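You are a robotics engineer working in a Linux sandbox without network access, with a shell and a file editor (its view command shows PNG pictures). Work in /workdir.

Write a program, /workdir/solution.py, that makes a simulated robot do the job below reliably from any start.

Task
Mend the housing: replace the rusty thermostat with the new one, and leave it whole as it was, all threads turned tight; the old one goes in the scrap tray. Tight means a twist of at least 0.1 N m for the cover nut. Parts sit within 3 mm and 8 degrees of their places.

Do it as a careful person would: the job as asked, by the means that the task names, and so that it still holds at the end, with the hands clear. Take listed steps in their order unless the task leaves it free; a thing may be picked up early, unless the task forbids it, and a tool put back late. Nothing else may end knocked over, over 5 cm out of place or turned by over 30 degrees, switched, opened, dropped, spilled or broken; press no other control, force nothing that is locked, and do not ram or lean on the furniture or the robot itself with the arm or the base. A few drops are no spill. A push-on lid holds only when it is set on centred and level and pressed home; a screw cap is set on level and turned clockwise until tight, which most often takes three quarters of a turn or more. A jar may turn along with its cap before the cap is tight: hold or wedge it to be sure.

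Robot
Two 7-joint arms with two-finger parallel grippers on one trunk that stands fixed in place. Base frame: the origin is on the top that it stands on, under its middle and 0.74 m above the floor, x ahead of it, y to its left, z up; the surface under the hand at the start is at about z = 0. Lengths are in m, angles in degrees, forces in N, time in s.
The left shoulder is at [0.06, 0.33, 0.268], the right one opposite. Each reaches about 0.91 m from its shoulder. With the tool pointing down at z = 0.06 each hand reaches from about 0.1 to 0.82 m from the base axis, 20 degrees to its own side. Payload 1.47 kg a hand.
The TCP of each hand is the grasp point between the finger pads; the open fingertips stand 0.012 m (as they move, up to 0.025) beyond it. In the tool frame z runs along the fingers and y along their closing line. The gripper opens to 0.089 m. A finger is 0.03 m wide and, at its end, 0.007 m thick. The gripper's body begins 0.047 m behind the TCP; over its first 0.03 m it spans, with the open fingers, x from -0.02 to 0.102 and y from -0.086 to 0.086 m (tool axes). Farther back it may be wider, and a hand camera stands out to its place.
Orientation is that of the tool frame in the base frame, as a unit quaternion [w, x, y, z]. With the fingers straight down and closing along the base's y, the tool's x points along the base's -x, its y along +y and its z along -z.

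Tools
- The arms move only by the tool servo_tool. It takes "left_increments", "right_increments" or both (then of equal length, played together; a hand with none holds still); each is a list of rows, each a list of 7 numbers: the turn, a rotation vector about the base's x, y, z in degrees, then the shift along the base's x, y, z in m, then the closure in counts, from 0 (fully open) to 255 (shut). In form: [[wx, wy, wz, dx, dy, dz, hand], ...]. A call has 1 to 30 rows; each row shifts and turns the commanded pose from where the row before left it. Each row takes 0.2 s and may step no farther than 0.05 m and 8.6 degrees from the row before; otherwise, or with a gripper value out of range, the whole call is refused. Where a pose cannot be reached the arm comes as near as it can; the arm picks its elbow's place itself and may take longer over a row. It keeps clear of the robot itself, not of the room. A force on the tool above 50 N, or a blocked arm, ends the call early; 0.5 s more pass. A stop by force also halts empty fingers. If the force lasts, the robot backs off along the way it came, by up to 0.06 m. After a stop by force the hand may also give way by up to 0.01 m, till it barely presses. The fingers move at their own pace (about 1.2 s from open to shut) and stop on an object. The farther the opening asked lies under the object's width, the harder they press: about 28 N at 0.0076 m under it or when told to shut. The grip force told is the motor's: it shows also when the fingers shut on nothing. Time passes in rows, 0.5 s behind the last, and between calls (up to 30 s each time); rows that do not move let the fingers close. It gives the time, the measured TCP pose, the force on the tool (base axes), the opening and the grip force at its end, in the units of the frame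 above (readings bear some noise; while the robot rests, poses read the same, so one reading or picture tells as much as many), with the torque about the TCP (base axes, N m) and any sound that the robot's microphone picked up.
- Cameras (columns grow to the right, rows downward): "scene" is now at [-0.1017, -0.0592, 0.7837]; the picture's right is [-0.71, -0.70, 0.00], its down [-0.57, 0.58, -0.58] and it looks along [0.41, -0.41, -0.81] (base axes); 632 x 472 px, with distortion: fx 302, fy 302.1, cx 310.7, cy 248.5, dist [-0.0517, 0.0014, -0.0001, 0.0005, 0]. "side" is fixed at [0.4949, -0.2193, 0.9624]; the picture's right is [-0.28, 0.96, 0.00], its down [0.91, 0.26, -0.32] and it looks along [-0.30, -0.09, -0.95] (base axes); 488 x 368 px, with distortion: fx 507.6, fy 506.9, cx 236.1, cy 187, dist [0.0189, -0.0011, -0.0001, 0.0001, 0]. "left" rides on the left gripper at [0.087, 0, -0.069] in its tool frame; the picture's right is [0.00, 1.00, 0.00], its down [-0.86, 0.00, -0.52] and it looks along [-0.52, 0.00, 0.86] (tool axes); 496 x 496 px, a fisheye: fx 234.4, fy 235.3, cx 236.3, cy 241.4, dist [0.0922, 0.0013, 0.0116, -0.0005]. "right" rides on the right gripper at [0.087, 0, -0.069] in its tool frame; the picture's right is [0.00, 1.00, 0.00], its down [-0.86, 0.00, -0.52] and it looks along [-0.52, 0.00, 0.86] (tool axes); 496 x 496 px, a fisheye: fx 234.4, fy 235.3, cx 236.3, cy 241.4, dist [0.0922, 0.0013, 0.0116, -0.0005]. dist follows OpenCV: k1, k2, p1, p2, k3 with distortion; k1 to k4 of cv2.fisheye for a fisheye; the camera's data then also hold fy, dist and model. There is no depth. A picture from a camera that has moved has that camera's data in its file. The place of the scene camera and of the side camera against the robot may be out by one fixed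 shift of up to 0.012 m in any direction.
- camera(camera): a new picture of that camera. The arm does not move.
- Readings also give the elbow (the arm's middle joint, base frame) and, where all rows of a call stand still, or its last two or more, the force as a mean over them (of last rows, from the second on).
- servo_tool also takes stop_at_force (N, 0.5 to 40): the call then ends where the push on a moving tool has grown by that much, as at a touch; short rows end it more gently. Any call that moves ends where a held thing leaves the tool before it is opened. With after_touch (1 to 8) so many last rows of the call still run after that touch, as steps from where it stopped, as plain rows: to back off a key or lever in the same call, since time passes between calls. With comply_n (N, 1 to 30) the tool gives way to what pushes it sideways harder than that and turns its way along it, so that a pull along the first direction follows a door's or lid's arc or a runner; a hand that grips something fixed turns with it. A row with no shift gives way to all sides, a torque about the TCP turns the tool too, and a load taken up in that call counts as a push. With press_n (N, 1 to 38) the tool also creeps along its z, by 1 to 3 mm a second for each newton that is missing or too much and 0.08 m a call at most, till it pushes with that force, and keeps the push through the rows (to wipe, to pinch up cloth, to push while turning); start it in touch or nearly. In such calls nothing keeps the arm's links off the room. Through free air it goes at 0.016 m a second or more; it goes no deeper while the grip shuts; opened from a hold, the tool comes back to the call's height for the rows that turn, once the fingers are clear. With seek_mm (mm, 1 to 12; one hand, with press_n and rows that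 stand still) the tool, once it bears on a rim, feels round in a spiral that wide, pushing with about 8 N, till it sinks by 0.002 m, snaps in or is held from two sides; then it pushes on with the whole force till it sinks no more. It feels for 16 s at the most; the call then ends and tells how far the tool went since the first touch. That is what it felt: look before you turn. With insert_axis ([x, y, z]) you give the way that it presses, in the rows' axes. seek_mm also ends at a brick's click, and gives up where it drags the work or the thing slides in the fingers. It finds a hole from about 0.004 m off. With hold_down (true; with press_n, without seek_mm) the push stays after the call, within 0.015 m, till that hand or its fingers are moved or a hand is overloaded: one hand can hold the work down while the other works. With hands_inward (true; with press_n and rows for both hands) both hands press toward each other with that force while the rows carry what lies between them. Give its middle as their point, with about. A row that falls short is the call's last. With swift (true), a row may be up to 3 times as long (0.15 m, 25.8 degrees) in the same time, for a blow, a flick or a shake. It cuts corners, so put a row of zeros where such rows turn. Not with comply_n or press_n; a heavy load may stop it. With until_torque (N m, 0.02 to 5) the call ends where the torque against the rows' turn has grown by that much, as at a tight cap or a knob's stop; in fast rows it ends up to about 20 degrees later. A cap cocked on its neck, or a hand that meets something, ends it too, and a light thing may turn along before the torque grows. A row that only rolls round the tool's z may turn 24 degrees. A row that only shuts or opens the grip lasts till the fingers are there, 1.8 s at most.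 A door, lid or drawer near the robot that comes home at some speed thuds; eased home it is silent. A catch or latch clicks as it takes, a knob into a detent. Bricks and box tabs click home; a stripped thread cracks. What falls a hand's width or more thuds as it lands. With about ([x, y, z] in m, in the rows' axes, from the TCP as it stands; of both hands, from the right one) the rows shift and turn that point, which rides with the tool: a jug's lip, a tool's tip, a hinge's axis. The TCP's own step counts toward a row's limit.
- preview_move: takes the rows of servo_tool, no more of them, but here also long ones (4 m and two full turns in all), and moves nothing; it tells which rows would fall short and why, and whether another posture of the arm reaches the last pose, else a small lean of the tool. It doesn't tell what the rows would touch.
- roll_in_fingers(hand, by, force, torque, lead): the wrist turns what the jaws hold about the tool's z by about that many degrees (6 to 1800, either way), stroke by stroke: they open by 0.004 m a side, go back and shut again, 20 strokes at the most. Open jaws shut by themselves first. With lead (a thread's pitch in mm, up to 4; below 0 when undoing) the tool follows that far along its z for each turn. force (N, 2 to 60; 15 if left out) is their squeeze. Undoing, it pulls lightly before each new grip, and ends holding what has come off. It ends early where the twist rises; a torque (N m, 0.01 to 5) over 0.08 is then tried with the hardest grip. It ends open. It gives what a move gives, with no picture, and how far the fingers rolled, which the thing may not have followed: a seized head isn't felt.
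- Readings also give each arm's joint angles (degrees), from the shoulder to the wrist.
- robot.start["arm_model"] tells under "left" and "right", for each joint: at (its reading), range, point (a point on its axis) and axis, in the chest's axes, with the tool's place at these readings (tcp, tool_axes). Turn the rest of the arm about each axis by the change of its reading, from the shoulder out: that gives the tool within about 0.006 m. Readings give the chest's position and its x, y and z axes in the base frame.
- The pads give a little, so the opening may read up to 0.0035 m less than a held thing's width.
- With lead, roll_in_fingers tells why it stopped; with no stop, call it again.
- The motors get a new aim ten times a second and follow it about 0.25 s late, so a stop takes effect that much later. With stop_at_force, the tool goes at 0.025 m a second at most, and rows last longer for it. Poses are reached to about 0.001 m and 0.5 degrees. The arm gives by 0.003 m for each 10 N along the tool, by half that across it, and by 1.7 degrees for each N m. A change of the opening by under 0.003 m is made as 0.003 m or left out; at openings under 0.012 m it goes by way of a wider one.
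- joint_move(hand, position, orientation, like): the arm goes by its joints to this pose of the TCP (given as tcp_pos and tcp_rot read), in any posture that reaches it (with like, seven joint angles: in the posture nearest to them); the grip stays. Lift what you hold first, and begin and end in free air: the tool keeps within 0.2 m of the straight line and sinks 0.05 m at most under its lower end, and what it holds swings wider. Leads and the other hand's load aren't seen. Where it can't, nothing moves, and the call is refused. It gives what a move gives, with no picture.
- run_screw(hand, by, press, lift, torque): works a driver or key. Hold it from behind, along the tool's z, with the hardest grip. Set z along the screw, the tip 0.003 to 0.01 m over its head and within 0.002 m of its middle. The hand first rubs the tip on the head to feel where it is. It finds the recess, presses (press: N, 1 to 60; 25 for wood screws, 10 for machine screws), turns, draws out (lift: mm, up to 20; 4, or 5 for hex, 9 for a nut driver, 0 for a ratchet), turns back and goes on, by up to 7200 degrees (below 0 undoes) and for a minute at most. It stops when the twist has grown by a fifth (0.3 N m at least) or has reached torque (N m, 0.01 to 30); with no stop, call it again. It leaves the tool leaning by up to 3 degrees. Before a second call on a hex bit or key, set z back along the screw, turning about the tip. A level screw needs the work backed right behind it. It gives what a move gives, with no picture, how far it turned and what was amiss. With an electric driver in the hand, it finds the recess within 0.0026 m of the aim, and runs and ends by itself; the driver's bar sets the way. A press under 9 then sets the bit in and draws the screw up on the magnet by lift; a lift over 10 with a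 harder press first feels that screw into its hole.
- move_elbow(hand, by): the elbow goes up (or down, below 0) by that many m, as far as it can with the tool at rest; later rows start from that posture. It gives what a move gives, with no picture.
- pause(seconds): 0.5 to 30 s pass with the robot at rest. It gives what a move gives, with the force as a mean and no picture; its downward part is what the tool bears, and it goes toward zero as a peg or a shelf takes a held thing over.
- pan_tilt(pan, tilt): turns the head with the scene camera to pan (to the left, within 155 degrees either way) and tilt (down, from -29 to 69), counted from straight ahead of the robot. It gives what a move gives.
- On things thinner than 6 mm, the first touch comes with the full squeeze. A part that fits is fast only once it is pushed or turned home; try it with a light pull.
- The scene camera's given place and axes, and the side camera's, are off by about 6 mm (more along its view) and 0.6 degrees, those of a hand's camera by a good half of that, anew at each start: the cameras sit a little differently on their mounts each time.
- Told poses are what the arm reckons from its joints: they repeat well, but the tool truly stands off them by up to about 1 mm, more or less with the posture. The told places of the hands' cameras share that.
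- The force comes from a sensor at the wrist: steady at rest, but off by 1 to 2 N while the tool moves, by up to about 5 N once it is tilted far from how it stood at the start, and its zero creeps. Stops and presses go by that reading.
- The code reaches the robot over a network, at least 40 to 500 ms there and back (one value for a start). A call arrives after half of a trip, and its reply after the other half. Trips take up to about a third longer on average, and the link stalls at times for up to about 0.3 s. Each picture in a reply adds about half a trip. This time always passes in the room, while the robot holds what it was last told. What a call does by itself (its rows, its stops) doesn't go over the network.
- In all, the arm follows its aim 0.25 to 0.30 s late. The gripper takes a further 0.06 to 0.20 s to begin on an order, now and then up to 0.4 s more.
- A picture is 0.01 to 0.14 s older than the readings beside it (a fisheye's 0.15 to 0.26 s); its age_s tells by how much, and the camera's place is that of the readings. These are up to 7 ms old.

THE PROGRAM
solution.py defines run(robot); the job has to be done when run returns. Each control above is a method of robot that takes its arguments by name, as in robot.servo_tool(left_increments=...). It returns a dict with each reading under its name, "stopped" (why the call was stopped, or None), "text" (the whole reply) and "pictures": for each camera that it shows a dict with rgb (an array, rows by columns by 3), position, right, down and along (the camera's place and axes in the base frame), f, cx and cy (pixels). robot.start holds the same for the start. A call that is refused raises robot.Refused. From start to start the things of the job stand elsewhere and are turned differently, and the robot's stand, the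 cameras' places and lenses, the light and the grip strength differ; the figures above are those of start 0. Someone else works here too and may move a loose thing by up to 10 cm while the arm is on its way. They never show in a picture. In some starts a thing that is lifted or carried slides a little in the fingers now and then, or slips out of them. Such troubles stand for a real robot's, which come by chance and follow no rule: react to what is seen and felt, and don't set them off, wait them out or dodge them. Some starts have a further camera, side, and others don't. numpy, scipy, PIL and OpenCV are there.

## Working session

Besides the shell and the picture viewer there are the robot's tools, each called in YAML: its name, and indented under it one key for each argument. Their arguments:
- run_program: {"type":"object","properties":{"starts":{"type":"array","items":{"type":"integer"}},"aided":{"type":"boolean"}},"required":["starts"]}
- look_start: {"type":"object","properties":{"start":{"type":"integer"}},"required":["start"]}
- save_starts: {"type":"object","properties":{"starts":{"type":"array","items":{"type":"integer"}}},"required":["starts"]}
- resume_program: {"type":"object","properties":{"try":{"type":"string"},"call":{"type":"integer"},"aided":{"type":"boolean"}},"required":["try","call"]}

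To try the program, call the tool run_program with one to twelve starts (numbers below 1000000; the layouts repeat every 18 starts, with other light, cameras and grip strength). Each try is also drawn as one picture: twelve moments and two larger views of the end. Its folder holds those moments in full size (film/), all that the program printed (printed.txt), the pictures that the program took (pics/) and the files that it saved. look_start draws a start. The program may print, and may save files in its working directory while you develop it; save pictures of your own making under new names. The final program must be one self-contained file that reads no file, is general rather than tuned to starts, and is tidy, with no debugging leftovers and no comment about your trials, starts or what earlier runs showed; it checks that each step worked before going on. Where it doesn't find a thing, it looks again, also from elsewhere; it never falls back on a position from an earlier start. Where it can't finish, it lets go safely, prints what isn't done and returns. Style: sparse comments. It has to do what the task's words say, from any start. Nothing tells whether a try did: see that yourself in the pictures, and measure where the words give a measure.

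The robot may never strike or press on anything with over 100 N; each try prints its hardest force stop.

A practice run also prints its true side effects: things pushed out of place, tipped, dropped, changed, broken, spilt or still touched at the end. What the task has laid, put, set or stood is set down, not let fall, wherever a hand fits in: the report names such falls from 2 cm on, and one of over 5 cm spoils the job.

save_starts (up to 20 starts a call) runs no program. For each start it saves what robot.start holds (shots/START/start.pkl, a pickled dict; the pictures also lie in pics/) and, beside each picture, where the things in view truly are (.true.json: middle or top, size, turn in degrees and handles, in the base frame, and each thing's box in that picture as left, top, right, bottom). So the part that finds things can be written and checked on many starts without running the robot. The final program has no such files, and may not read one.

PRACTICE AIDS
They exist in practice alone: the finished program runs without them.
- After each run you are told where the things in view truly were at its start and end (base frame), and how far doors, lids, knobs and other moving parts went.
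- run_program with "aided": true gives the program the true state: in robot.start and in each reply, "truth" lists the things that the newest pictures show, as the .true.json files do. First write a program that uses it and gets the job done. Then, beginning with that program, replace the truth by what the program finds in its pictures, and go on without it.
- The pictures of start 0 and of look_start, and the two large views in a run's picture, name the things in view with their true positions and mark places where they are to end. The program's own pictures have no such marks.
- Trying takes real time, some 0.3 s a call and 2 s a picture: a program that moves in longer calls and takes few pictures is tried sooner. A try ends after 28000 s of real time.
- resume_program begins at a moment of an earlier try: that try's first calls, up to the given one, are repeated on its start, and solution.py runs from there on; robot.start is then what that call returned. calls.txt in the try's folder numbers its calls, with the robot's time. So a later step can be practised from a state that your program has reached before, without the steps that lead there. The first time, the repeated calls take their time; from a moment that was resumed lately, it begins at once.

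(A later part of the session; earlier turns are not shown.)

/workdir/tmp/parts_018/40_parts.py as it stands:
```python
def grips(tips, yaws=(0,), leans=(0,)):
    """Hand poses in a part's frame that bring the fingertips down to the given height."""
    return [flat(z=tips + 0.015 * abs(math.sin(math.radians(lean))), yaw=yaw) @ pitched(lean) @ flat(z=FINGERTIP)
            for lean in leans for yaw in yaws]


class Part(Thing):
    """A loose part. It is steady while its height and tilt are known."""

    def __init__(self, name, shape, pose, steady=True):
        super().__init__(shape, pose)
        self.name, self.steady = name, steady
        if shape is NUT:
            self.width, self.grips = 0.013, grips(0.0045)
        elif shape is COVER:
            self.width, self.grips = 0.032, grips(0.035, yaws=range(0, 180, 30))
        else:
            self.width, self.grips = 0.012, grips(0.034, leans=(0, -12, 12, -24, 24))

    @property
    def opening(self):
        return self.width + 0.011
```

```bash
cd /workdir && cat parts/30_arm.py parts/40_parts.py
```

```text
# Hand poses are kept upright: z runs up the wrist, y is the closing line, the camera sits at -x.
TOOL_IN_HAND = np.diag([-1.0, 1.0, -1.0])
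SHUT = 0.0
CRUISE = 0.34
STEEPEST = 62


def hand_pose(reading, side):
    w, x, y, z = reading[side + "_tcp_rot"]
    return Pose(reading[side + "_tcp_pos"], Rotation.from_quat([x, y, z, w]).as_matrix() @ TOOL_IN_HAND)


class Arm:
    def __init__(self, robot, side):
        self.robot, self.side, self.reading = robot, side, robot.start
        self.outward = 1 if side == "left" else -1
        self.shoulder = np.array([0.06, 0.33 * self.outward, 0.0])
        self.rest = flat(0.3, 0.58 * self.outward, CRUISE + 0.04, -135 * self.outward)
        self.aim, self.opening = self.pose, FULL_OPENING
        self.mount, self.calibrated = Pose(), False

    @property
    def pose(self):
        return hand_pose(self.reading, self.side)

    @property
    def width(self):
        return self.reading[self.side + "_grip_width"]

    @property
    def twist(self):
        return self.reading[self.side + "_wrist_torque"][2]

    def heading(self, pose):
        """Wrist roll: 0 with the camera facing away from the shoulder, at its stop near 180."""
        return wrap(pose.yaw + 180 - bearing(pose.p - self.shoulder))

    def headed(self, point, heading):
        return flat(*point, bearing(point - self.shoulder) + 180 + heading)

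    def raised(self, pose, z):
        """The pose as near to that height as the arm's length allows."""
        ceiling = math.sqrt(max(0.0, 0.71 ** 2 - apart(pose(0.25 * UP), self.shoulder) ** 2))
        return pose.at_height(max(pose.p[2], min(z, ceiling)))

    def strain(self, pose):
        """Grows toward the limits of reach, roll and lean, and near the trunk and the other arm."""
        reach, bulk = apart(pose(0.25 * UP), self.shoulder), pose([[0, 0, 0.1], [-0.087, 0, 0.07]])
        limits = np.array([0.178 / reach, math.hypot(reach, pose.p[2]) / 0.725, abs(self.heading(pose)) / 168,
                           pose.tilt / STEEPEST, 0.135 / apart(bulk, self.shoulder * [1, -1, 1]).min(),
                           0.07 / apart(bulk, 0).min()])
        return 10 * (limits ** 4).sum() + pose.tilt / 10 if limits.max() < 1 else math.inf

    def between(self, start, end, step, angle):
        """Poses from start to end, swung about the shoulder so that the wrist never meets its stop."""
        def polar(pose):
            return np.array([apart(pose.p, self.shoulder), bearing(pose.p - self.shoulder), pose.p[2],
                             self.heading(pose), *pose.lean])

        def cartesian(q):
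            spot = self.shoulder + turn([0, 0, q[1]]) @ [q[0], 0, q[2]]
            return Pose(spot, turn(q[4:]) @ turn([0, 0, q[1] + q[3] - 180]))

        a, b = polar(start), polar(end)
        d = b - a
        length = math.hypot(d[0], math.radians(d[1]) * max(a[0], b[0]), d[2])
        swing = abs(d[1] + d[3]) + np.linalg.norm(d[4:])
        count = max(1, math.ceil(length / step), math.ceil(swing / angle))
        return [cartesian(a + d * (i + 1) / count) for i in range(count)]

    def route(self, stops, step, angle):
        return [pose for a, b in itertools.pairwise([self.aim, *stops]) for pose in self.between(a, b, step, angle)]

    def rows(self, poses):
        counts = round(255 * (1 - self.opening / FULL_OPENING))
        return {self.side + "_increments": [[*turn_vector(b.R @ a.R.T).tolist(), *(b.p - a.p).tolist(), counts]
                                            for a, b in itertools.pairwise([self.aim, *poses])]}

    def call(self, control, **arguments):
        try:
            return getattr(self.robot, control)(**arguments)
        except self.robot.Refused as refusal:
            raise Trouble(f"{control} was refused: {refusal}") from None

    def can_follow(self, *stops):
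        reply = self.call("preview_move", **self.rows(self.route(stops, 0.12, 45)[:30]))
        return self.side + " hand would fall short" not in reply

    def play(self, poses, **options):
        """One row for each pose. Gives the reason for a stop, or None."""
        for first in range(0, len(poses), 30):
            line = [self.aim, *poses[first:first + 30]]
            self.reading = self.call("servo_tool", **self.rows(line[1:]), **options)
            stopped = self.reading["stopped"]
            self.aim = self.pose if stopped else line[-1]
            if stopped and "on the row's line" in stopped:
                here = self.pose
                a, b = min(itertools.pairwise(line), key=lambda ab: np.linalg.norm(ab[0].p + ab[1].p - 2 * here.p))
                way = unit(b.p - a.p)
                self.aim = Pose(a.p + way * (way @ (here.p - a.p)), here.R)
            if stopped:
                return stopped
        return None

    def move(self, *stops, step=0.04, roughly=False):
        """Through free air."""
        stopped = self.play(self.route(stops, step, 8.2))
        if stopped:
            raise Trouble(stopped)
        off, twisted = self.pose.p - self.aim.p, turn_vector(self.pose.R @ self.aim.R.T)
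        short = np.linalg.norm(off) > 0.006 or np.linalg.norm(twisted) > 4
        self.aim = self.pose if short else Pose(self.aim.p + 0.35 * off, turn(0.35 * twisted) @ self.aim.R)
        if short and not roughly:
            raise Trouble(f"the {self.side} hand fell short")

    def settle(self, pose):
        """Arrive as exactly as the joints allow; they ignore tiny steps, so each try takes a run-up."""
        self.move(pose)
        for _ in range(3):
            if apart(self.pose.p, pose.p) > 0.00045:
                self.move(pose.shifted(0.005 * UP), pose)

    def feel(self, way, force, step=0.002):
        """Go that way till the force is met. Gives the reason for a stop, or None."""
        count = max(1, math.ceil(np.linalg.norm(way) / step))
        return self.play([self.aim.shifted(way * (i + 1) / count) for i in range(count)], stop_at_force=force)

    def screw(self, by, step=22.5, **options):
        """Roll the wrist and follow the thread's lead. Gives the reason for a stop, or None."""
        angles = np.linspace(0, by, max(1, math.ceil(abs(by) / step)) + 1)[1:]
        lead = PITCH / 360 if self.opening == SHUT else 0
        return self.play([self.aim @ flat(z=lead * angle, yaw=angle) for angle in angles], **options)

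    def fingers(self, opening):
        self.opening = min(opening, FULL_OPENING)
        self.play([self.aim])
        if abs(self.width - self.opening) > 0.002:
            self.wait()
        return self.width

    def wait(self):
        self.reading = self.call("pause", seconds=0.5)

    def raise_elbow(self):
        self.reading = self.call("move_elbow", hand=self.side, by=0.2)
        self.aim = self.pose

    def look(self):
        self.wait()
        picture = self.call("camera", camera=self.side)["pictures"][self.side]
        return View(picture, self.pose, self.width, self.mount)
class Grip(Pose):
    """A hand pose in a part's frame, given by its fingertips, and the part's width between the fingers."""

    def __init__(self, tips, width, play=0.011):
        super().__init__(tips(fingertip(width) * UP), tips.R)
        self.width, self.opening = width, width + play


def grips_from_above(z, width, yaws=(0,), leans=(0,)):
    return [Grip(flat(z=z + 0.015 * abs(math.sin(math.radians(lean))), yaw=yaw) @ pitched(lean), width)
            for lean, yaw in itertools.product(leans, yaws)]


class Part(Thing):
    """A loose part. It is steady while its height and tilt are known, and home once it is where it is to end.

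    Its waists (height, width, whether round) are where it can be gripped when it lies askew.
    """

    def __init__(self, name, shape, pose, steady=True):
        super().__init__(shape, pose)
        self.name, self.steady = name, steady
        self.home = self.lost = False
        self.trip = []
        if shape is NUT:
            self.grips = grips_from_above(0.0045, 0.013)
            self.waists = [(0.0015, 0.0168, True)]
        elif shape is COVER:
            self.grips = grips_from_above(0.032, 0.032, yaws=range(0, 360, 30))
            self.waists = [(0.052, 0.032, True), (0.005, 0.07, False)]
        else:
            self.grips = grips_from_above(0.0355, 0.012, leans=(0, -12, 12, -24, 24))
            self.waists = [(0.028, 0.0535, True), (0.01, 0.031, True), (0.042, 0.012, False)]

    def seen_at(self, pose):
        self.pose = pose.shifted(-min(0.0, Thing(self.shape, pose).foot) * UP)

    def twins(self):
        """The poses that count as its present one; the cover has to stay the same way round."""
        return [self.pose] if self.shape is COVER else spun(self.pose, self.shape.period)

    def makeshift_grips(self):
        """Grips across the waists from all sides, each with how far inside the pads' edges it bears."""
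        for z, width, is_round in self.waists:
            yaws = bearing(UP @ self.pose.R) + np.arange(0, 360, 20) if is_round else (0, 180)
            for yaw, pitch, depth in itertools.product(yaws, range(5, 180, 10), (0.011, 0.007, 0.004)):
                for x, flip in itertools.product((0, 0.015 - depth, depth - 0.015), (0, 180)):
                    yield Grip(flat(z=z, yaw=yaw) @ pitched(pitch) @ flat(x, 0, -depth, flip), width, 0.009), depth

    def stance(self, grip, tilt):
        """The part at that tilt, as low over the origin as the fingers allow, and the gap left under it."""
        body = Thing(self.shape, Pose(R=turn(-tilt * unit(grip.lean))))
        lowest = min(body.foot, Thing(hand_shape(round(grip.opening, 3)), body.pose @ grip).foot - 0.002)
        return body.pose.shifted(-np.array([*body.centre[:2], lowest])), body.foot - lowest
```

```bash
cd /workdir && cat parts/50_bench.py parts/55_finder.py
```

```text
TABLE = grid((0.26, 0), (0.3, 0.75), 0.005)
MIDDLE = np.array([0.28, 0.0, 0.0])
HOVER = 0.05


class Bench:
    """What is known of the table, and how to move and look over it."""

    def __init__(self, robot):
        self.arms = [Arm(robot, side) for side in ("left", "right")]
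        self.arm = self.arms[-1]
        self.things, self.parts, self.housing = [], [], None
        self.load = self.grip = self.hold = None

    def around(self, *things):
        return [thing for thing in self.things + self.parts if thing not in things]

    def assembly(self):
        return [self.housing] + [part for part in self.parts if part is not self.load and part.steady
                                 and apart(part.pose.p, self.housing.pose.p) < 0.055 and part.pose.p[2] > 0.02]

    def is_clear(self, pose, opening, margin, part=None):
        """Whether the hand has room there: with its load, which may sag, or else at work on the part."""
        movers = [Thing(hand_shape(round(opening, 3)), pose)]
        if self.load and not part:
            movers += [Thing(self.load.shape, pose.shifted(-sag * UP) @ self.hold) for sag in (0, 0.012)]
        return all(mover.foot > margin / 4 and not any(mover.meets(thing, margin) for thing in self.around(part, self.load))
                   for mover in movers)

    def way_to(self, goal, *onward):
        """Up, across and down, as low as is safe; failing that, by the middle, where the wrist turns freely."""
        arm, start = self.arm, self.arm.aim
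        lowest = max(start.p[2], goal.p[2])
        for headings in ([], [arm.heading(start), arm.heading(goal)]):
            ways = ([arm.raised(start, z), *(arm.headed(MIDDLE + z * UP, heading) for heading in headings),
                     arm.raised(goal, z), goal] for z in np.arange(lowest, max(lowest, CRUISE) + 0.03, 0.025))
            clear = (way for way in ways if all(self.is_clear(pose, arm.width, 0.01)
                                                for leg in itertools.pairwise(way[:-1])
                                                for pose in arm.between(*leg, 0.015, 10)))
            for way in itertools.islice(clear, 0, 4, 3):
                if arm.can_follow(*way, *onward):
                    return way
        return None

    def go(self, goal):
        way = self.way_to(goal)
        if not way:
            raise Trouble(f"the {self.arm.side} hand finds no way")
        self.arm.move(*way, step=0.025 if self.load else 0.04)

    def arms_for(self, point):
        """The arms, with the handier one for that point first."""
        return sorted(self.arms, key=lambda arm: abs(apart(point, arm.shoulder) - 0.43) + 0.1 * (arm is not self.arm))

    def use(self, arm):
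        if arm is not self.arm:
            self.go(self.arm.rest)
            self.arm = arm
        if self.housing and not arm.calibrated:
            self.calibrate()

    def look(self):
        view = self.arm.look()
        if self.load:
            self.load.pose = view.hand @ self.hold
        return view

    def look_from(self, poses):
        """Views from those of the poses that the hand can take."""
        for pose in poses:
            way = self.arm.strain(pose) < math.inf and self.is_clear(pose, self.arm.width, 0.01) and self.way_to(pose)
            if way:
                self.arm.move(*way, roughly=True)
                yield self.look()

    def look_round(self, point, z, headings=(-100, 0, 100)):
        """Views of a point from several sides, from farther off where the hand can't get over it."""
        if not self.load:
            self.arm.fingers(FULL_OPENING)
        views, order = [], -1 if self.arm.heading(self.arm.aim) > 0 else 1
        for rise, back, heading in itertools.product((0, 0.08), (0, 0.08, 0.16), (*headings, 150, 50, -50, -150)):
            pose = self.arm.headed(np.array([*point[:2], z + rise]), order * heading) @ flat(-back)
            if len(views) < len(headings) and all(abs(wrap(pose.yaw - view.hand.yaw)) > 45 for view in views):
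                views += self.look_from([pose])
        return views

    def calibrate(self):
        """Find how the camera sits on its hand from views all round the housing."""
        views = self.look_round(self.housing.pose.p, 0.16, (-110, 0, 110))
        if len(views) > 1:
            things = self.assembly()
            if fit(things, views, self.around(*things), SLIDING, MOUNT_PLAY, reaches=WIDE) < ALIKE:
                raise Trouble("the housing does not look as it should")
            self.arm.mount = views[0].mount
        self.arm.calibrated = True

    def refit_housing(self, views):
        things = self.assembly()
        fit(things, views, self.around(*things), (0.0005, 0.0005, 0, 0, 0, 0.3), reaches=FINE)
class Finder(Bench):
    """Keeping track of the loose parts."""

    def __init__(self, robot):
        super().__init__(robot)
        self.first_views = []
        self.bare = np.zeros(len(TABLE), bool)

    def locate(self, part, views):
        """Refine the part's pose; it has to show in the last view."""
        period, scene = part.shape.period, self.around(part)
        stances = spun(part.pose @ flat(yaw=-period / 2), 15, period) if part.pose.tilt < 30 else [part.pose]
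        pose = seek(part.shape, stances, HERE, views, scene, SLIDING if part.steady else LOOSE, [part.pose])
        if not pose or likeness([Thing(part.shape, pose)], views[-1:], scene) < 0.8 * ALIKE:
            raise Trouble(f"the {part.name} is not where it was")
        part.seen_at(pose)
        ledge = min(LEDGES, key=lambda z: abs(z - pose.p[2]))
        if not part.steady and pose.tilt < 5 and abs(ledge - pose.p[2]) < 0.002:
            part.pose, part.steady = flat(*part.centre[:2], ledge, pose.yaw), True
            fit([part], views, scene, SLIDING)

    def inspect(self, part, grip):
        """Look at the part, from two sides unless it is steady, ending in line with the grip."""
        poised = (part.pose @ grip).drawn_back(HOVER)
        aside = [flat(*part.centre[:2], part.centre[2] + 0.1, poised.yaw + swing) for swing in (-70, 70)]
        aside.sort(key=lambda pose: abs(self.arm.heading(pose) - self.arm.heading(self.arm.aim)))
        aside += [pose @ flat(x, 0, z) for x, z in ((0, 0.08), (-0.08, 0.04)) for pose in aside]
        views = [] if part.steady else list(itertools.islice(self.look_from(aside), 1))
        self.go(poised)
        views.append(self.look())
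        self.locate(part, views)
        return views

    def views_of(self, point, z):
        for arm in self.arms_for(point):
            self.use(arm)
            views = self.look_round(point, z)
            if len(views) > 1:
                return views
        return []

    def recognise(self, part, poses, views):
        """Fit the part from each of the poses. Tells whether it is there."""
        def trial(start):
            thing = Thing(part.shape, start)
            score = merit(thing, views, self.around(part), TUMBLED, NARROW if part.shape is NUT else WIDE[2:])
            credible = (thing.foot > -0.004 and likeness([thing], views, []) > 0.6 * ALIKE
                        and all(np.linalg.norm(thing.centre - other.centre) > 0.012 for other in others))
            return credible * score, thing.pose

        others = [other for other in self.parts if other is not part]
        score, pose = best(trial(pose @ flat(yaw=yaw)) for pose in best_of(map(trial, poses), 3)
                           for yaw in (-20, -7, 0, 7, 20))
        note("recognise", part.name, pose(part.shape.centre) * 1e3, pose.tilt, score)
        if score > CONVINCING:
            part.seen_at(max(spun(pose, part.shape.period), key=lambda twin: twin.R[:, 0] @ part.pose.R[:, 0]))
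            part.lost = False
        return not part.lost

    def search(self, part):
        """Look for a part that has fallen or been moved: where it was last, then farther and farther round."""
        shape, scene, last = part.shape, self.around(part), part.centre
        tried = [other.centre for other in scene if other.shape is shape]
        part.lost, part.steady = True, False
        for place in [last, *sorted(grid(MIDDLE, (0.2, 0.4), 0.2)[::2], key=lambda place: apart(place, last))]:
            views = self.views_of(place, 0.2)
            if views and self.recognise(part, [part.pose, *part.trip], views):
                return
            leads = patches(shape, place, 0.32, views, scene, self.first_views) if views else ()
            for lead in itertools.islice((lead for lead in leads if all(apart(lead, at) > 0.03 for at in tried)), 3):
                tried.append(lead)
                note("lead", lead * 1e3)
                close = self.views_of(lead, lead[2] + shape.radius + 0.08)
                for centre in itertools.islice(patches(shape, lead, 0.06, close, scene, self.first_views), 2 if close else 0):
                    if self.recognise(part, tumbled(shape, centre, close), close):
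                        return
        raise Trouble(f"the {part.name} is nowhere to be seen")

    def free_spots(self, part, near, gap=0.015):
        """Places on the bare table with room round the part, nearest first."""
        taken = np.vstack([TABLE[~self.bare]] + [thing.pose(thing.shape.points) for thing in self.around(part)])
        spots = grid((0.26, 0), (0.24, 0.66), 0.03)
        room = KDTree(taken[:, :2]).query(spots[:, :2])[0]
        spots = sorted(spots[room > max(0.025, part.shape.radius) + gap], key=lambda spot: apart(spot, near))
        return [pose for spot in spots[:30] for pose in spun(Pose(spot), 30)]
```

```bash
cd /workdir && cat parts/60_handler.py parts/70_job.py; cat bench.py; ps aux | grep bench | head
```

```text
FEELING_ROUND = [np.zeros(3), *ring(0.001, sides=6), *ring(0.002, sides=8)]


class Handler(Finder):
    """Picking parts up and setting them down."""

    def __init__(self, robot):
        super().__init__(robot)
        self.snags = []

    def has_room(self, part, grip, pose, margin=0.002):
        return all(self.is_clear((pose @ grip).drawn_back(by), grip.opening, margin, part) for by in (0, HOVER))

    def has_snagged(self, hand):
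        return any(np.abs(hand(CAMERA.centre) - snag(CAMERA.centre)).max() < 0.008 for snag in self.snags)

    def workable(self, part, grip, poses):
        """The first of the part's poses at which the hand can get to the grip, or None."""
        roomy = (pose for pose in poses if self.has_room(part, grip, pose) and not self.has_snagged(pose @ grip))
        return next((pose for pose in itertools.islice(roomy, 20) if self.way_to((pose @ grip).drawn_back(HOVER), pose @ grip)), None)

    def plan(self, part, grips, places, arms):
        """Take up the arm that best gets the part to one of the places. Gives the grip and the place, or None."""
        def ranked(arm, grip, poses):
            efforts = {pose: arm.strain(pose @ grip) + 10 * apart(pose.p, part.pose.p) for pose in poses}
            poses = sorted((pose for pose in poses if efforts[pose] < math.inf), key=efforts.get)
            return min(efforts.values(), default=math.inf), poses

        options = []
        for arm, grip in [(self.arm, self.grip)] if self.load else itertools.product(arms, grips):
            effort, starts = ranked(arm, grip, [part.pose] if self.load else part.twins())
            more, ends = ranked(arm, grip, places if starts else [])
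            if ends:
                options.append((effort + more + 2 * (arm is not self.arm), arm, grip, starts, ends))
        options.sort(key=lambda option: option[0])
        for _, arm, grip, starts, ends in sorted(options, key=lambda option: option[1] is not options[0][1]):
            self.use(arm)
            start = part.pose if self.load else self.workable(part, grip, starts)
            place = start and self.workable(part, grip, ends)
            if place:
                part.pose = start
                return grip, place
        return None

    def is_holding(self):
        return self.arm.width > 0.5 * self.grip.width

    def clamp(self, part):
        if abs(self.arm.fingers(SHUT) - self.grip.width) > 0.003:
            raise Trouble(f"the fingers did not get hold of the {part.name}")
        self.load = part

    def approach(self, part, grip):
        self.arm.raise_elbow()
        self.arm.fingers(grip.opening)
        return self.inspect(part, grip)

    def take(self, part, grip):
        """Go in along the fingers and close them on the part."""
        arm, goal = self.arm, part.pose @ grip
        if not self.has_room(part, grip, part.pose, 0):
            raise Trouble(f"the hand has no room at the {part.name}")
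        axis = goal.R[:, 2]
        arm.settle(goal.drawn_back(0.03))
        arm.feel(axis * (axis @ (goal.p - arm.pose.p)), 5, 0.003)
        if axis @ (arm.pose.p - goal.p) > 0.0025:
            self.snags.append(goal)
            raise Trouble(f"the fingers met something at the {part.name}")
        self.grip, part.home = grip, False
        self.clamp(part)
        self.hold = grip.inverse().shifted(arm.pose.inverse()(goal.p) * [1, 0, 1])

    def lift(self):
        if self.arm.feel(HOVER * UP, 12, 0.003):
            raise Trouble(f"the {self.load.name} did not come up")
        self.load.pose = self.arm.pose @ self.hold

    def check_hold(self, view):
        """Follow the part if it has slid in the fingers. Gives how far."""
        part, scene = self.load, self.around(self.load)
        if not self.is_holding():
            raise Trouble(f"the {part.name} has slipped out")
        slides = np.outer(np.arange(-28, 1), 0.001 * UP)
        seen = Thing(part.shape, part.pose.shifted(slides[edge_match(part, [view], scene, slides).argmax()]))
        alike = fit([seen], [view], scene, (0.0005, 0, 0.003, 0, 3, 3), axes=view.hand.R, reaches=FINE)
        slid = part.centre[2] - seen.centre[2]
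        note("hold", part.name, alike, likeness([part], [view], scene), view.hand.R.T @ (seen.centre - part.centre) * 1e3, turn_vector(part.pose.R.T @ seen.pose.R))
        if slid < 0.0015 or alike < likeness([part], [view], scene) + 0.08:
            return 0.0
        part.pose, self.hold = seen.pose, view.hand.inverse() @ seen.pose
        return slid

    def lower(self, place, offsets=HERE, is_home=None):
        """Bring the load down till it bears, feeling round the place if it comes to rest too high."""
        arm, part, height = self.arm, self.load, min(0.045, self.load.pose.p[2] - place.p[2])
        for offset in offsets:
            goal = place.shifted(offset) @ self.hold.inverse()
            arm.settle(goal.shifted(height * UP))
            stopped = height > 0.01 and arm.feel((0.006 - height) * UP, 5) or arm.feel(-0.02 * UP, 4, 0.001)
            height = arm.pose.p[2] - goal.p[2]
            note("lower", part.name, offset * 1e3, height * 1e3, (arm.pose.p - goal.p) * 1e3)
            if not stopped or not self.is_holding():
                break
            if is_home() if is_home else height < (0.0017 if len(offsets) > 1 else 0.008):
                return
            height = max(height, 0) + 0.005
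            arm.move(arm.aim.at_height(goal.p[2] + height))
            height -= self.check_hold(self.look())
        raise Trouble(f"the {part.name} did not go into its place")

    def let_go(self):
        part, arm = self.load, self.arm
        part.pose, self.load = arm.pose @ self.hold, None
        arm.fingers(self.grip.opening)
        if arm.feel(HOVER * arm.aim.R[:, 2], 8, 0.005):
            raise Trouble(f"the fingers caught on the {part.name}")

    def carry(self, part, grip, place):
        """Pick the part up and hold it over the place. Gives a view of it there."""
        if not self.load:
            self.approach(part, grip)
            part.trip = [part.pose, place]
            self.take(part, grip)
            self.lift()
            if self.check_hold(self.look()) > 0.007:
                self.lower(part.trip[0], FEELING_ROUND[:7])
                self.let_go()
                raise Trouble(f"the {part.name} was sliding out of the fingers")
        self.go((place @ self.hold.inverse()).shifted(HOVER * UP))
        view = self.look()
        self.check_hold(view)
        return view

    def rescue(self, part):
        """Take a part that lies awkwardly however it can be had, and set it down in the open, more upright."""
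        options = []
        for grip, depth in part.makeshift_grips():
            hand = Thing(hand_shape(round(grip.width + 0.003, 3)), part.pose @ grip)
            if hand.pose.tilt < STEEPEST and not hand.meets(part, 0) and self.has_room(part, grip, part.pose):
                for tilt in (0, 20, 35, 65, 100, 140):
                    stance, gap = part.stance(grip, tilt)
                    lean = max(hand.pose.tilt, (stance @ grip).tilt)
                    if lean < STEEPEST and gap < 0.013:
                        options.append((tilt + 100 * (tilt > 35) + lean + 2000 * gap - 3000 * depth, grip, stance))
        spots = self.free_spots(part, self.housing.pose.p, 0.035)
        for _, grip, stance in sorted(options, key=lambda option: option[0])[:400]:
            planned = self.plan(part, [grip], [spot @ stance for spot in spots], self.arms)
            if planned:
                note("rescue", part.name, part.pose.tilt, len(options), round(_), round(stance.tilt), round(Thing(part.shape, stance).foot * 1e3), grip.width, round((part.pose @ grip).tilt), round((stance @ grip).tilt))
                self.carry(part, *planned)
                self.lower(planned[1], is_home=lambda: True)
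                self.let_go()
                return self.search(part)
        note("rescue", part.name, part.pose.tilt, len(options))
        raise Trouble(f"no hand can get at the {part.name}")

    def fetch(self, part, places, arms=None):
        """Bring the part over one of the places. Gives that place and a view of it."""
        for _ in range(4):
            planned = self.plan(part, part.grips, places, arms or self.arms)
            if planned:
                return planned[1], self.carry(part, *planned)
            if self.load:
                break
            self.rescue(part)
        raise Trouble(f"no hand can take the {part.name} there")

    def set_down(self, place, offsets=HERE):
        part = self.load
        self.lower(place, offsets)
        self.let_go()
        part.pose, part.steady = place, True
        view = self.look()
        self.locate(part, [view])
        return view

    def park(self, part):
        place, view = self.fetch(part, self.free_spots(part, part.pose.p))
        cells = np.flatnonzero(apart(TABLE, place.p) < part.shape.radius + 0.01)
        cells = cells[view.sees(TABLE[cells], self.around())]
        covered = cells[sample(view.colours["wood"], view.project(TABLE[cells])) < 0.3]
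        note("park", len(covered), len(cells))
        if len(covered) > 3 + 0.15 * len(cells):
            self.bare[covered] = False
            raise Trouble("something lies where the table was bare")
        self.set_down(place)

    def back_off(self, part):
        """Get the hand clear after a mishap; it keeps only what comes along freely."""
        arm = self.arm
        arm.wait()
        if self.load:
            stuck = not self.is_holding() or arm.feel(0.02 * UP, 8)
            self.load.pose = arm.pose @ self.hold
            if not stuck:
                return
            self.load = None
        part.lost, part.steady = True, False
        if arm.opening == SHUT:
            arm.fingers(max(arm.width + 0.011, self.grip.opening))
        if arm.aim.p[2] < 0.17:
            arm.feel(HOVER * arm.aim.R[:, 2], 10, 0.005)
LOOKOUTS = [[(0.28, 0.34, -90), (0.28, 0.06, 0)], [(0.4, 0.15, -170), (0.28, 0.3, 90)], [(0.2, 0.1, -90), (0.4, 0.5, -90)]]
TIGHT = 0.2


def closed_housing(pose):
    return [Thing(HOUSING, pose), Part("cover", COVER, pose @ flat(z=COVER_SEAT))] + [
        Part("nut", NUT, pose @ flat(x, 0, NUT_SEAT, 30)) for x in STUDS]


class Job(Handler):
    def __init__(self, robot):
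        super().__init__(robot)
        self.tray = self.cover = self.old = self.new = self.nuts = None
        self.seats = {}

    def find_housing(self, views):
        """The housing's pose or None. Corrects each camera's mount roughly on the way."""
        def trial(pose, arm):
            things, copies = closed_housing(pose), [copy.copy(view) for view in views[arm]]
            whole = fit(things, copies, [], SLIDING, MOUNT_PLAY, reaches=WIDE)
            return min(whole, likeness(things[1:], copies, things[:1])), things[0].pose, copies[0].mount

        stances, spots = spun(Pose(), 10, 180), grid((0.3, 0), (0.25, 0.65), 0.01)
        trials = [trial(pose, arm) for arm in views for pose in guesses(HOUSING, stances, spots, views[arm], [])]
        pose = best([(ALIKE, None), *trials])[1]
        for arm in views if pose else ():
            alike, _, mount = trial(pose, arm)
            if alike > ALIKE:
                arm.mount = mount
            for view in views[arm]:
                view.pose = view.told @ arm.mount
        return pose

    def make_out(self, pose, views):
        """Find the other things round the housing. Tells whether all are there."""
        def find(shape, step, spots, play=SLIDING):
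            found = seek(shape, spun(Pose(), step, shape.period), spots, views, self.around(), play)
            return found and Thing(shape, found)

        housing, self.cover, *self.nuts = closed_housing(pose)
        self.old = Part("rusty thermostat", OLD, pose @ flat(z=THERMOSTAT_SEAT, yaw=90))
        self.things, self.parts = [housing], [self.cover, self.old, *self.nuts]
        self.first_views = views
        for view in views:
            self.bare |= view.sees(TABLE, []) & (sample(view.colours["wood"], view.project(TABLE)) > 0.5)
        table = grid((0.27, 0), (0.3, 0.7), 0.009)
        leaflet = find(LEAFLET, 5, grid(pose.p, 0.4, 0.015), (0.02, 0.02, 0, 0, 0, 5))
        self.tray, rack = find(TRAY, 10, table), find(RACK, 10, grid(pose.p, 0.25, 0.008))
        self.things += filter(None, (leaflet, self.tray, rack))
        new = find(NEW, 20, table, LOOSE)
        self.new = new and Part("new thermostat", NEW, new.pose, steady=False)
        note("found", [t and (t.pose.p.round(4), round(t.pose.yaw, 1), round(likeness([t], views, self.around(t)), 2)) for t in (housing, leaflet, self.tray, rack, new)])
        return leaflet and self.tray and self.new

    def survey(self):
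        views = {}
        for lookouts in LOOKOUTS:
            for arm in self.arms:
                self.use(arm)
                for view in self.look_from(flat(x, y * arm.outward, CRUISE, yaw * arm.outward) for x, y, yaw in lookouts):
                    views.setdefault(arm, []).append(view)
            pose = self.find_housing(views)
            if pose and self.make_out(pose, sum(views.values(), [])):
                break
        for name, thing in (("housing", self.cover), ("scrap tray", self.tray), ("new thermostat", self.new)):
            if not thing:
                raise Trouble(f"the {name} is nowhere to be seen")
        self.housing = self.things[0]
        self.parts.append(self.new)
        self.seats[self.cover] = flat(z=COVER_SEAT)
        self.use(self.arms_for(self.housing.pose.p)[0])

    def stud_under(self, nut):
        """Where along the housing the stud is that the nut sits on, or None."""
        on = self.housing.pose.inverse() @ nut.pose
        return next((x for x in STUDS if np.linalg.norm(on.p - [x, 0, 0.096]) < 0.007 and on.tilt < 15), None)

    def room_to_turn(self, nut, pose):
        """Take up an arm that can work a nut there. Gives the nut's pose at a stroke's clockwise end, and its span."""
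        grip = nut.grips[0]
        for arm, span in itertools.product(self.arms_for(pose.p), (180, 120)):
            self.use(arm)
            for low in sorted(spun(pose, 60), key=lambda low: abs(arm.heading(low @ flat(yaw=span / 2)))):
                hands = [low @ flat(yaw=yaw) @ grip for yaw in range(-15, span + 1, 15)]
                if (arm.heading(hands[0]) + span < 150 and arm.strain(hands[0]) < math.inf
                        and all(self.is_clear(hand, grip.opening, 0.001, nut) for hand in hands)
                        and self.way_to(hands[0].drawn_back(HOVER), hands[0], hands[-1])):
                    return low, span
        raise Trouble("no hand has room to turn the nut")

    def grip_on_stud(self, nut, yaw):
        x = self.stud_under(nut)
        nut.pose = flat(*nut.pose.p, yaw)
        self.refit_housing(self.approach(nut, nut.grips[0]))
        note("nut on stud", (self.housing.pose.inverse() @ nut.pose).p * 1e3, nut.pose.yaw - yaw)
        nut.pose = flat(*self.housing.pose([x, 0, nut.pose.p[2]]), nut.pose.yaw)
        nut.trip = [nut.pose.at_height(THREAD_START)]
        self.take(nut, nut.grips[0])

    def is_threaded(self):
        """Try the held nut with a light pull."""
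        before = self.arm.aim
        stopped = self.arm.feel(0.005 * UP, 5, 0.0005)
        if not self.is_holding():
            raise Trouble("the nut has slipped out")
        if stopped:
            self.arm.move(before)
        return bool(stopped)

    def regrip(self, nut, by):
        self.load = None
        self.arm.fingers(self.grip.opening)
        if self.arm.screw(by):
            raise Trouble("the hand met something while turning back")
        self.clamp(nut)

    def take_off_nut(self, nut):
        if self.stud_under(nut) is not None:
            low, span = self.room_to_turn(nut, flat(*nut.pose.p, nut.pose.yaw))
            self.grip_on_stud(nut, low.yaw)
            while True:
                if self.arm.screw(span) or nut.pose.p[2] > THREAD_START + 0.003:
                    raise Trouble("the nut does not come off")
                nut.pose = nut.pose @ flat(z=PITCH * span / 360)
                if nut.pose.p[2] > THREAD_START - 0.0004 and not self.is_threaded():
                    break
                self.regrip(nut, -span)
            self.lift()
        self.park(nut)

    def start_nut(self, nut, x):
        """Set the nut on the stud and turn it till the thread has caught."""
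        def catches():
            self.arm.screw(-span)
            if self.is_threaded():
                return True
            self.arm.screw(span)
            return False

        low, span = self.room_to_turn(nut, self.housing.pose @ flat(x, 0, THREAD_START, 30))
        place, view = self.fetch(nut, [low @ flat(yaw=span)], [self.arm])
        self.refit_housing([view])
        place = flat(*self.housing.pose([x, 0, THREAD_START]), place.yaw)
        self.lower(place, FEELING_ROUND[:7], catches)
        self.let_go()
        nut.pose, nut.steady = place @ flat(z=-PITCH * span / 360), True

    def tighten(self, nut):
        low, span = self.room_to_turn(nut, flat(*nut.pose.p, nut.pose.yaw))
        arm, seat = self.arm, flat(self.stud_under(nut), 0, NUT_SEAT)
        self.grip_on_stud(nut, low.yaw + span)
        slack = [arm.twist]
        while not arm.screw(-span, 22.5 if nut.pose.p[2] > NUT_SEAT + PITCH else 8, until_torque=0.08):
            nut.pose = nut.pose @ flat(z=-PITCH * span / 360)
            if nut.pose.p[2] < NUT_SEAT - 2 * PITCH:
                raise Trouble("the nut does not come tight")
            self.regrip(nut, span)
            slack.append(arm.twist)
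        twists = [0.0]
        while len(twists) < 9 and min(twists[-2:]) < TIGHT:
            arm.screw(-2)
            twists.append(arm.twist - np.median(slack))
        note("tight", np.array(twists), np.array(slack), nut.pose.p[2] * 1e3)
        self.let_go()
        nut.pose, nut.steady = flat(*nut.pose.p[:2], NUT_SEAT, nut.pose.yaw), True
        if np.mean(twists[-2:]) < 0.7 * TIGHT:
            raise Trouble("the nut does not come tight")
        self.check_seated(nut, seat, self.look())

    def put_on_nut(self, nut):
        if self.stud_under(nut) is None:
            taken = [self.stud_under(other) for other in self.nuts]
            self.start_nut(nut, next(x for x in STUDS if x not in taken))
        self.tighten(nut)

    def check_seated(self, part, seat, view):
        self.refit_housing([view])
        self.locate(part, [view])
        off = (self.housing.pose @ seat).inverse() @ part.pose
        note("seated", part.name, off.p * 1e3, off.yaw)
        if np.linalg.norm(off.p) > 0.002 or part.shape is not NUT and abs(wrap(off.yaw, 180)) > 5:
            raise Trouble(f"the {part.name} does not sit right")
        part.home = True

    def seat(self, part):
        seat = self.seats[part]
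        place, view = self.fetch(part, spun(self.housing.pose @ seat, 360 if part is self.cover else 180))
        self.refit_housing([view])
        self.check_seated(part, seat, self.set_down(Pose(self.housing.pose(seat.p), place.R), FEELING_ROUND))

    def note_seat(self, old):
        """The new thermostat is to sit as the old one does."""
        views = self.look_round(old.centre, 0.14, (-50, 50))
        self.refit_housing(views)
        self.locate(old, views)
        self.seats[self.new] = flat(z=THERMOSTAT_SEAT, yaw=old.pose.yaw - self.housing.pose.yaw)

    def is_scrapped(self, old):
        x, y, _ = self.tray.pose.inverse()(old.centre)
        return abs(x) < 0.05 and abs(y) < 0.035 and old.foot < 0.012

    def find_tray(self, views):
        """Gives how far the tray has moved."""
        tray, scene, before = self.tray, self.around(self.tray), self.tray.pose
        if fit([tray], views, scene, SLIDING) > ALIKE:
            return apart(tray.pose.p, before.p)
        tray.pose = before
        pose = seek(TRAY, spun(Pose(), 10, 180), grid(before.p, 0.15, 0.01), self.look_round(before.p, 0.26), scene, SLIDING)
        if not pose:
            raise Trouble("the scrap tray is nowhere to be seen")
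        tray.pose = pose
        return math.inf

    def scrap(self, old):
        if self.new not in self.seats:
            self.note_seat(old)
        if not self.is_scrapped(old):
            for _ in range(3):
                place, view = self.fetch(old, spun(self.tray.pose @ flat(z=TRAY_FLOOR), 30))
                if self.find_tray([view]) < 0.01:
                    self.find_tray([self.set_down(place)])
                    break
        if self.load or not self.is_scrapped(old):
            raise Trouble("the rusty thermostat is not in the tray")
        old.home = True

    def is_in_the_way(self, part):
        return apart(part.centre, self.housing.pose.p) < 0.06 + part.shape.radius

    def to_do(self):
        """The steps that are left, in their order."""
        if self.load:
            yield f"set the {self.load.name} down", self.park, self.load
        yield from ((f"find the {part.name}", self.search, part) for part in self.parts if part.lost)
        if not self.new.home:
            yield from (("take a nut off", self.take_off_nut, nut) for nut in self.nuts if self.is_in_the_way(nut))
            if self.is_in_the_way(self.cover):
                yield "take the cover off", self.park, self.cover
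        steps = [("put the rusty thermostat in the scrap tray", self.scrap, self.old),
                 ("seat the new thermostat", self.seat, self.new), ("put the cover back on", self.seat, self.cover),
                 *(("put a nut back on and turn it tight", self.put_on_nut, nut) for nut in self.nuts)]
        yield from ((name, step, part) for name, step, part in steps if not part.home)

    def work(self):
        self.survey()
        tries = collections.Counter()
        while left := list(self.to_do()):
            name, step, part = left[0]
            note("STEP", name)
            tries[name, part] += 1
            if tries[name, part] > 6:
                raise Trouble(f"could not {name}")
            try:
                step(part)
            except Trouble as trouble:
                note("TROUBLE", trouble)
                print(f"Trying to {name}: {trouble}")
                self.back_off(part)

    def withdraw(self):
        """Set down whatever is still held and take the hand away."""
        if self.load:
            self.arm.feel(-self.arm.pose.p[2] * UP, 4)
            self.let_go()
        self.go(self.arm.rest)


def run(robot):
    job = Job(robot)
    for stage in (job.work, job.withdraw):
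        try:
            stage()
        except Trouble as trouble:
            print("Stopped:", trouble)
    left = [name for name, _, _ in job.to_do()] if job.housing else ["the whole job"]
    print("Not done: " + "; ".join(left) if left else "The thermostat is replaced and the housing is closed tight.")
"""search situations from aided logs: (run,start,view numbers,name,true centre,tilt,noted centre)"""
import sys; sys.path.insert(0,'/workdir')
from nutv import *
import types,time
cv2.setNumThreads(1)
K={'nut':('nut','NUT'),'cover':('cover','COVER'),'rusty':('old','OLD'),'new':('new','NEW')}
def situations(runs):
    out=[]
    for run in runs:
      for s in starts(run):
        cams=[];T={};fresh=False
        for l in open(f'runs/{run:03d}_start{s}/log.txt'):
            if m:=re.match(r'(\d+) camera',l): cams=(cams if fresh else [])+[int(m[1])]; fresh=True
            elif m:=re.match(r' +T (\w+) (\(.*\)) (\S+) (\S+)',l): T[m[1]]=np.array(eval(m[2])),float(m[4])
            elif m:=re.match(r'>> recognise (\w+)[^\[]*\[(.*?)\] (\S+) (\S+)',l):
                if m[1]!='nut' and K[m[1]][0] in T: out.append(types.SimpleNamespace(run=run,s=s,ns=cams[-3:],kind=K[m[1]][1],c=T[K[m[1]][0]][0],tilt=T[K[m[1]][0]][1],at=np.array(m[2].split(),float)/1e3,score=float(m[4])))
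                fresh=False
            elif l.startswith('>>'): fresh=False
    return out
def load(k):
    k.shape=getattr(core,k.kind); k.views=[wview(P(k.run,k.s,n)) for n in k.ns]; k.scene=[t for t in k.views[0].things if t.name!=k.kind]; return k
def one(k):
    load(k); R=[]
    def trial(p):
        t=Thing(k.shape,p); a=fit([t],k.views,k.scene,TUMBLED,reaches=WIDE[2:]); c=colour_match(k.shape,t.pose,k.views)[0]
        R.append((a,c,t.foot,likeness([t],k.views,[]),np.linalg.norm(t.centre-k.c),abs(t.pose.tilt-k.tilt),t.pose.p,t.pose.R)); return a+.15*c,t.pose
    for p in best_of(map(trial,tumbled(k.shape,k.at,k.views)),3):
        for y in(-20,-7,0,7,20): trial(p@flat(yaw=y))
    k.views=k.scene=k.shape=None; k.R=R; return k
if __name__=='__main__':
    from multiprocessing import Pool
    S=situations((22,23)); pos=[k for k in S if np.linalg.norm(k.at-k.c)<.02]; neg=[k for k in S if np.linalg.norm(k.at-k.c)>.07 and k.score>.45]
    print(len(S),len(pos),len(neg),flush=True)
    with Pool(2) as p: pickle.dump(p.map(one,pos+neg[::2],1),open('tmp/bench.pkl','wb'))
agent     7843  0.0  0.0   7696  3284 ?        S    05:56   0:00 timeout 1500 python3 bench.py
agent     7938  0.0  0.0   4320  2664 ?        S    06:06   0:00 grep bench
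```

```bash
cd /workdir && cat ev.sh tb.sh force.py build.py dev.py; ./ev.sh 23 111 | tail -40 | cut -c1-220
```

```text
#!/bin/bash
# ev.sh run start [from-pattern]: events with the last truth before each
awk -v pat="${3:-.}" '$0~pat{on=1} /^[0-9]+ /{n=$1} /^      T /{if($2!="tray")t[$2]=$0} on&&/^>> (recognise|TROUBLE|rescue|FORCED|nudge|locate (new|rusty|cover))/{for(k in t){s=t[k];sub(/^ +/,"   ",s);print s};delete t; s=$0; sub(/ moved.*alike/," a",s); sub(/ col.*/,"",s); gsub(/ thermostat/,"",s); gsub(/  +/," ",s); print n,substr(s,4,110)}' runs/$(printf %03d $1)_start$2/log.txt
#!/bin/bash
# tb.sh run start pattern before after
grep -B${4:-8} -A${5:-0} -m${6:-9} "${3:-TROUBLE}" runs/$(printf %03d $1)_start$2/log.txt | grep -v 'every row is in reach' | sed 's/ j \[[^]]*\]//; s/stopped in row \([0-9]*\) ([a-z]* hand):/STOP\1/; s/the force on the tool changed by as much as was asked.*/force/; s/.stop_at_force.: /sf/; s/{.seconds.: 0.5}//' | cut -c1-${W:-175}


# dev only: let big parts fall in mid-carry
def _rig(chance, tilts):
    carry, state = Handler.carry, dict(rng=None, done=set())
    def rigged(self, part, grip, place):
        state['rng'] = rng = state['rng'] or np.random.default_rng(int(np.sum(self.arm.robot.start['pictures']['scene']['rgb'])))
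        key = (part.name, self.new.home)
        if part.shape is NUT or key in state['done'] or grip not in part.grips:
            return carry(self, part, grip, place)
        def go(goal):
            if not self.load:
                return Bench.go(self, goal)
            state['done'].add(key)
            if rng.random() > chance:
                return Bench.go(self, goal)
            arm = self.arm; poses = arm.route(self.way_to(goal), 0.025, 8.2); k = rng.integers(1, len(poses) + 1)
            arm.play(poses[:k]); here = arm.aim
            tilted = here @ pitched(rng.choice(tilts))
            if self.is_clear(tilted, arm.width, 0.005) and arm.can_follow(tilted): arm.move(tilted, roughly=True)
            note('FORCED', part.name, here.p * 1e3, arm.aim.tilt)
            arm.fingers(0.085 if part.shape is COVER else 0.05); arm.move(here, roughly=True); arm.fingers(SHUT)
            raise Trouble('forced drop')
        self.go = go
        try:
            return carry(self, part, grip, place)
        finally:
            del self.go
    Handler.carry = rigged
_rig(1.0, (-20, -10, 0, 10, 20))
import sys,glob
args=sys.argv[1:]
src='\n\n'.join(open(f).read().rstrip('\n')+'\n' for f in sorted(glob.glob('parts/*.py')))
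open('core.py','w').write(src)
for a in args:
    if a.endswith('.py'): src+='\n\n'+open(a).read()
if 'dev' in args: src+=open('dev.py').read()
open('solution.py','w').write(src)


import pickle as _pk, time as _tm, builtins as _bi, traceback as _tb
_LOG = open('log.txt', 'w')
def _log(*a):
    _LOG.write(' '.join(str(x) for x in a) + '\n'); _LOG.flush()
def print(*a):
    _log('##', *a); _bi.print(*a)
np.set_printoptions(precision=2, suppress=True, linewidth=200)
def note(*a):
    _log('>>', *[round(float(x), 3) if isinstance(x, (float, np.floating)) else x for x in a])
_JOB = []
_init = Bench.__init__
def _new_init(s, robot):
    _init(s, robot); _JOB.append(s)
Bench.__init__ = _new_init
_locate = Finder.locate
def _new_locate(s, part, views):
    before = part.centre
    try:
        _locate(s, part, views)
    finally:
        note('locate', part.name, part.centre * 1e3, 'yaw', part.pose.yaw, 'tilt', part.pose.tilt, 'moved', (part.centre - before) * 1e3, 'alike', likeness([part], views, s.around(part)), 'col', colour_match(part.shape, part.pose, views))
Finder.locate = _new_locate
_SHAPES = {id(v): k for k, v in list(globals().items()) if isinstance(v, Shape)}
def _world(side):
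    if not _JOB: return None
    j = _JOB[0]; a = [a for a in j.arms if a.side == side][0]
    return dict(mount=(a.mount.p, a.mount.R), things=[(_SHAPES[id(t.shape)], P.p, P.R, t is j.load) for t in j.around() for P in [a.pose @ j.hold if t is j.load else t.pose]])
_NAMES = {'cover nut': 'nut', 'outlet cover': 'cover', 'rusty thermostat': 'old', 'new thermostat': 'new', 'scrap tray': 'tray'}
class _Spy:
    def __init__(s, robot):
        s._r = robot; s.start = robot.start; s.Refused = robot.Refused; s.n = 0; s.last = robot.start; s.seen = set(); s.t0 = _tm.time()
    def __getattr__(s, name):
        def call(**k):
            r = getattr(s._r, name)(**k); s.n += 1
            side = k.get('hand') or k.get('camera') or ('left' if 'left_increments' in k else 'right')
            opt = {a: b for a, b in k.items() if 'increments' not in a and a not in ('hand', 'camera')}
            rows = k.get(side + '_increments')
            if name == 'camera':
                state = {a: b for a, b in s.last.items() if a not in ('pictures', 'text', 'truth', 'arm_model')}
                P = dict(r['pictures'][side]); P['png'] = cv2.imencode('.png', P.pop('rgb'))[1]
                _pk.dump(dict(pic=P, state=state, side=side, truth=r.get('truth'), world=_world(side)), open('p%03d.pkl' % s.n, 'wb'))
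                _log(s.n, 'camera', side)
            elif name == 'preview_move':
                _log(s.n, 'preview', side, r['text'][:170].replace('\n', ' '))
            else:
                s.last = r
                if name == 'pause' and _JOB: side = _JOB[0].arm.side
                P = hand_pose(r, side)
                extra = [l for l in r['text'].split('\n') if not l.startswith(('time', 'left_', 'right_', 'chest', 'head', 'left joints', 'right joints'))]
                _log(s.n, name[:5], side[0], 'n%d g%d' % (len(rows), rows[-1][6]) if rows else '', opt or '', 't', r['time'], r[side + '_tcp_pos'], 'yaw %.1f tilt %.1f' % (P.yaw, P.tilt),
                     'F', r[side + '_ft_force'], 'Tz', r[side + '_wrist_torque'][2], 'w', r[side + '_grip_width'], r[side + '_finger_force'],
                     'j', [round(x) for x in r[side + '_joint angles']], ' | '.join(extra))
            if r.get('truth'):
                s.truth = r['truth']
                now = {(_NAMES[t['name']], tuple(t['centre']), t['yaw'], t['tilt']) for t in r['truth'] if t['name'] in _NAMES}
                for t in sorted(now - s.seen): _log('      T', *t)
                names = {t[0] for t in now}
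                s.seen = now | {t for t in s.seen if t[0] not in names}
            return r
        return call
_run = run
def run(robot):
    spy = _Spy(robot)
    try:
        _run(spy)
    except Exception:
        _log(_tb.format_exc()); raise
    finally:
        _log('REAL', round(_tm.time() - spy.t0), 'CPU', round(_tm.process_time()))
590 recognise rusty [204.8 69.49 58.21] 106.317 0.337
606 recognise rusty [ 45.78 -40.7 32.99] 129.773 0.383
606 recognise rusty [57.5 8.44 92.59] 129.932 0.443
642 recognise rusty [-10.11 22.25 29.9 ] 30.351 0.446
642 recognise rusty [-69.71 11.29 29.27] 130.073 0.421
655 recognise rusty [259.75 -17.93 52.1 ] 14.529 0.436
668 recognise rusty [ 312.6 -171.89 63.71] 128.013 0.31
668 recognise rusty [ 243.51 -105.43 22.31] 77.089 0.389
681 recognise rusty [ 437.59 -137.93 41.19] 69.346 0.352
681 recognise rusty [ 383.42 -243.16 49.97] 114.665 0.329
694 recognise rusty [ 306.01 -181.88 47.15] 66.012 0.284
694 recognise rusty [ 253.25 -218.11 9.19] 109.362 0.0
707 recognise rusty [258.61 -19.85 59.05] 1.449 0.476
725 recognise rusty [59.43 -0.24 99.81] 129.378 0.4
725 recognise rusty [ 2.32 -24. 38.24] 132.208 0.394
742 recognise rusty [199.35 137.24 24.57] 109.366 0.359
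742 recognise rusty [209.44 150.81 2.81] 68.178 0.0
759 recognise rusty [ 5.51 31.09 32.11] 46.959 0.46
759 recognise rusty [ 26.54 -22.03 26.92] 50.206 0.364
772 recognise rusty [272.78 -16.06 54.51] 20.441 0.522
785 recognise rusty [497.43 -82.12 30.98] 119.793 0.393
785 recognise rusty [ 499.93 -136.23 23.68] 76.795 0.378
798 recognise rusty [443.1 -73.38 37. ] 112.473 0.0
798 recognise rusty [ 438.71 -130.62 104.73] 101.289 0.338
811 recognise rusty [470.64 9.2 15.01] 99.024 0.0
811 recognise rusty [431.93 -63.66 -9.63] 125.3 0.0
824 recognise rusty [267.44 -17.05 52.47] 7.629 0.49
837 recognise rusty [300.89 175.4 19.01] 56.958 0.0
837 recognise rusty [225.09 166.94 7.08] 63.19 0.0
850 recognise rusty [210.48 141.07 17.18] 77.297 0.0
850 recognise rusty [197.03 87.81 -13.17] 125.757 0.0
863 recognise rusty [331.73 131.87 -4.35] 121.854 0.0
863 recognise rusty [419.51 185.78 24.03] 86.092 0.347
877 recognise rusty [269.31 -14.05 51.19] 20.914 0.0
892 recognise rusty [ -16.9 -352.63 13.56] 47.515 0.0
892 recognise rusty [ 39.24 -371.19 -1.08] 133.016 0.0
1000 TROUBLE the right hand finds no way
1173 TROUBLE the right hand finds no way
1345 TROUBLE the right hand finds no way
1517 TROUBLE the right hand finds no way
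```

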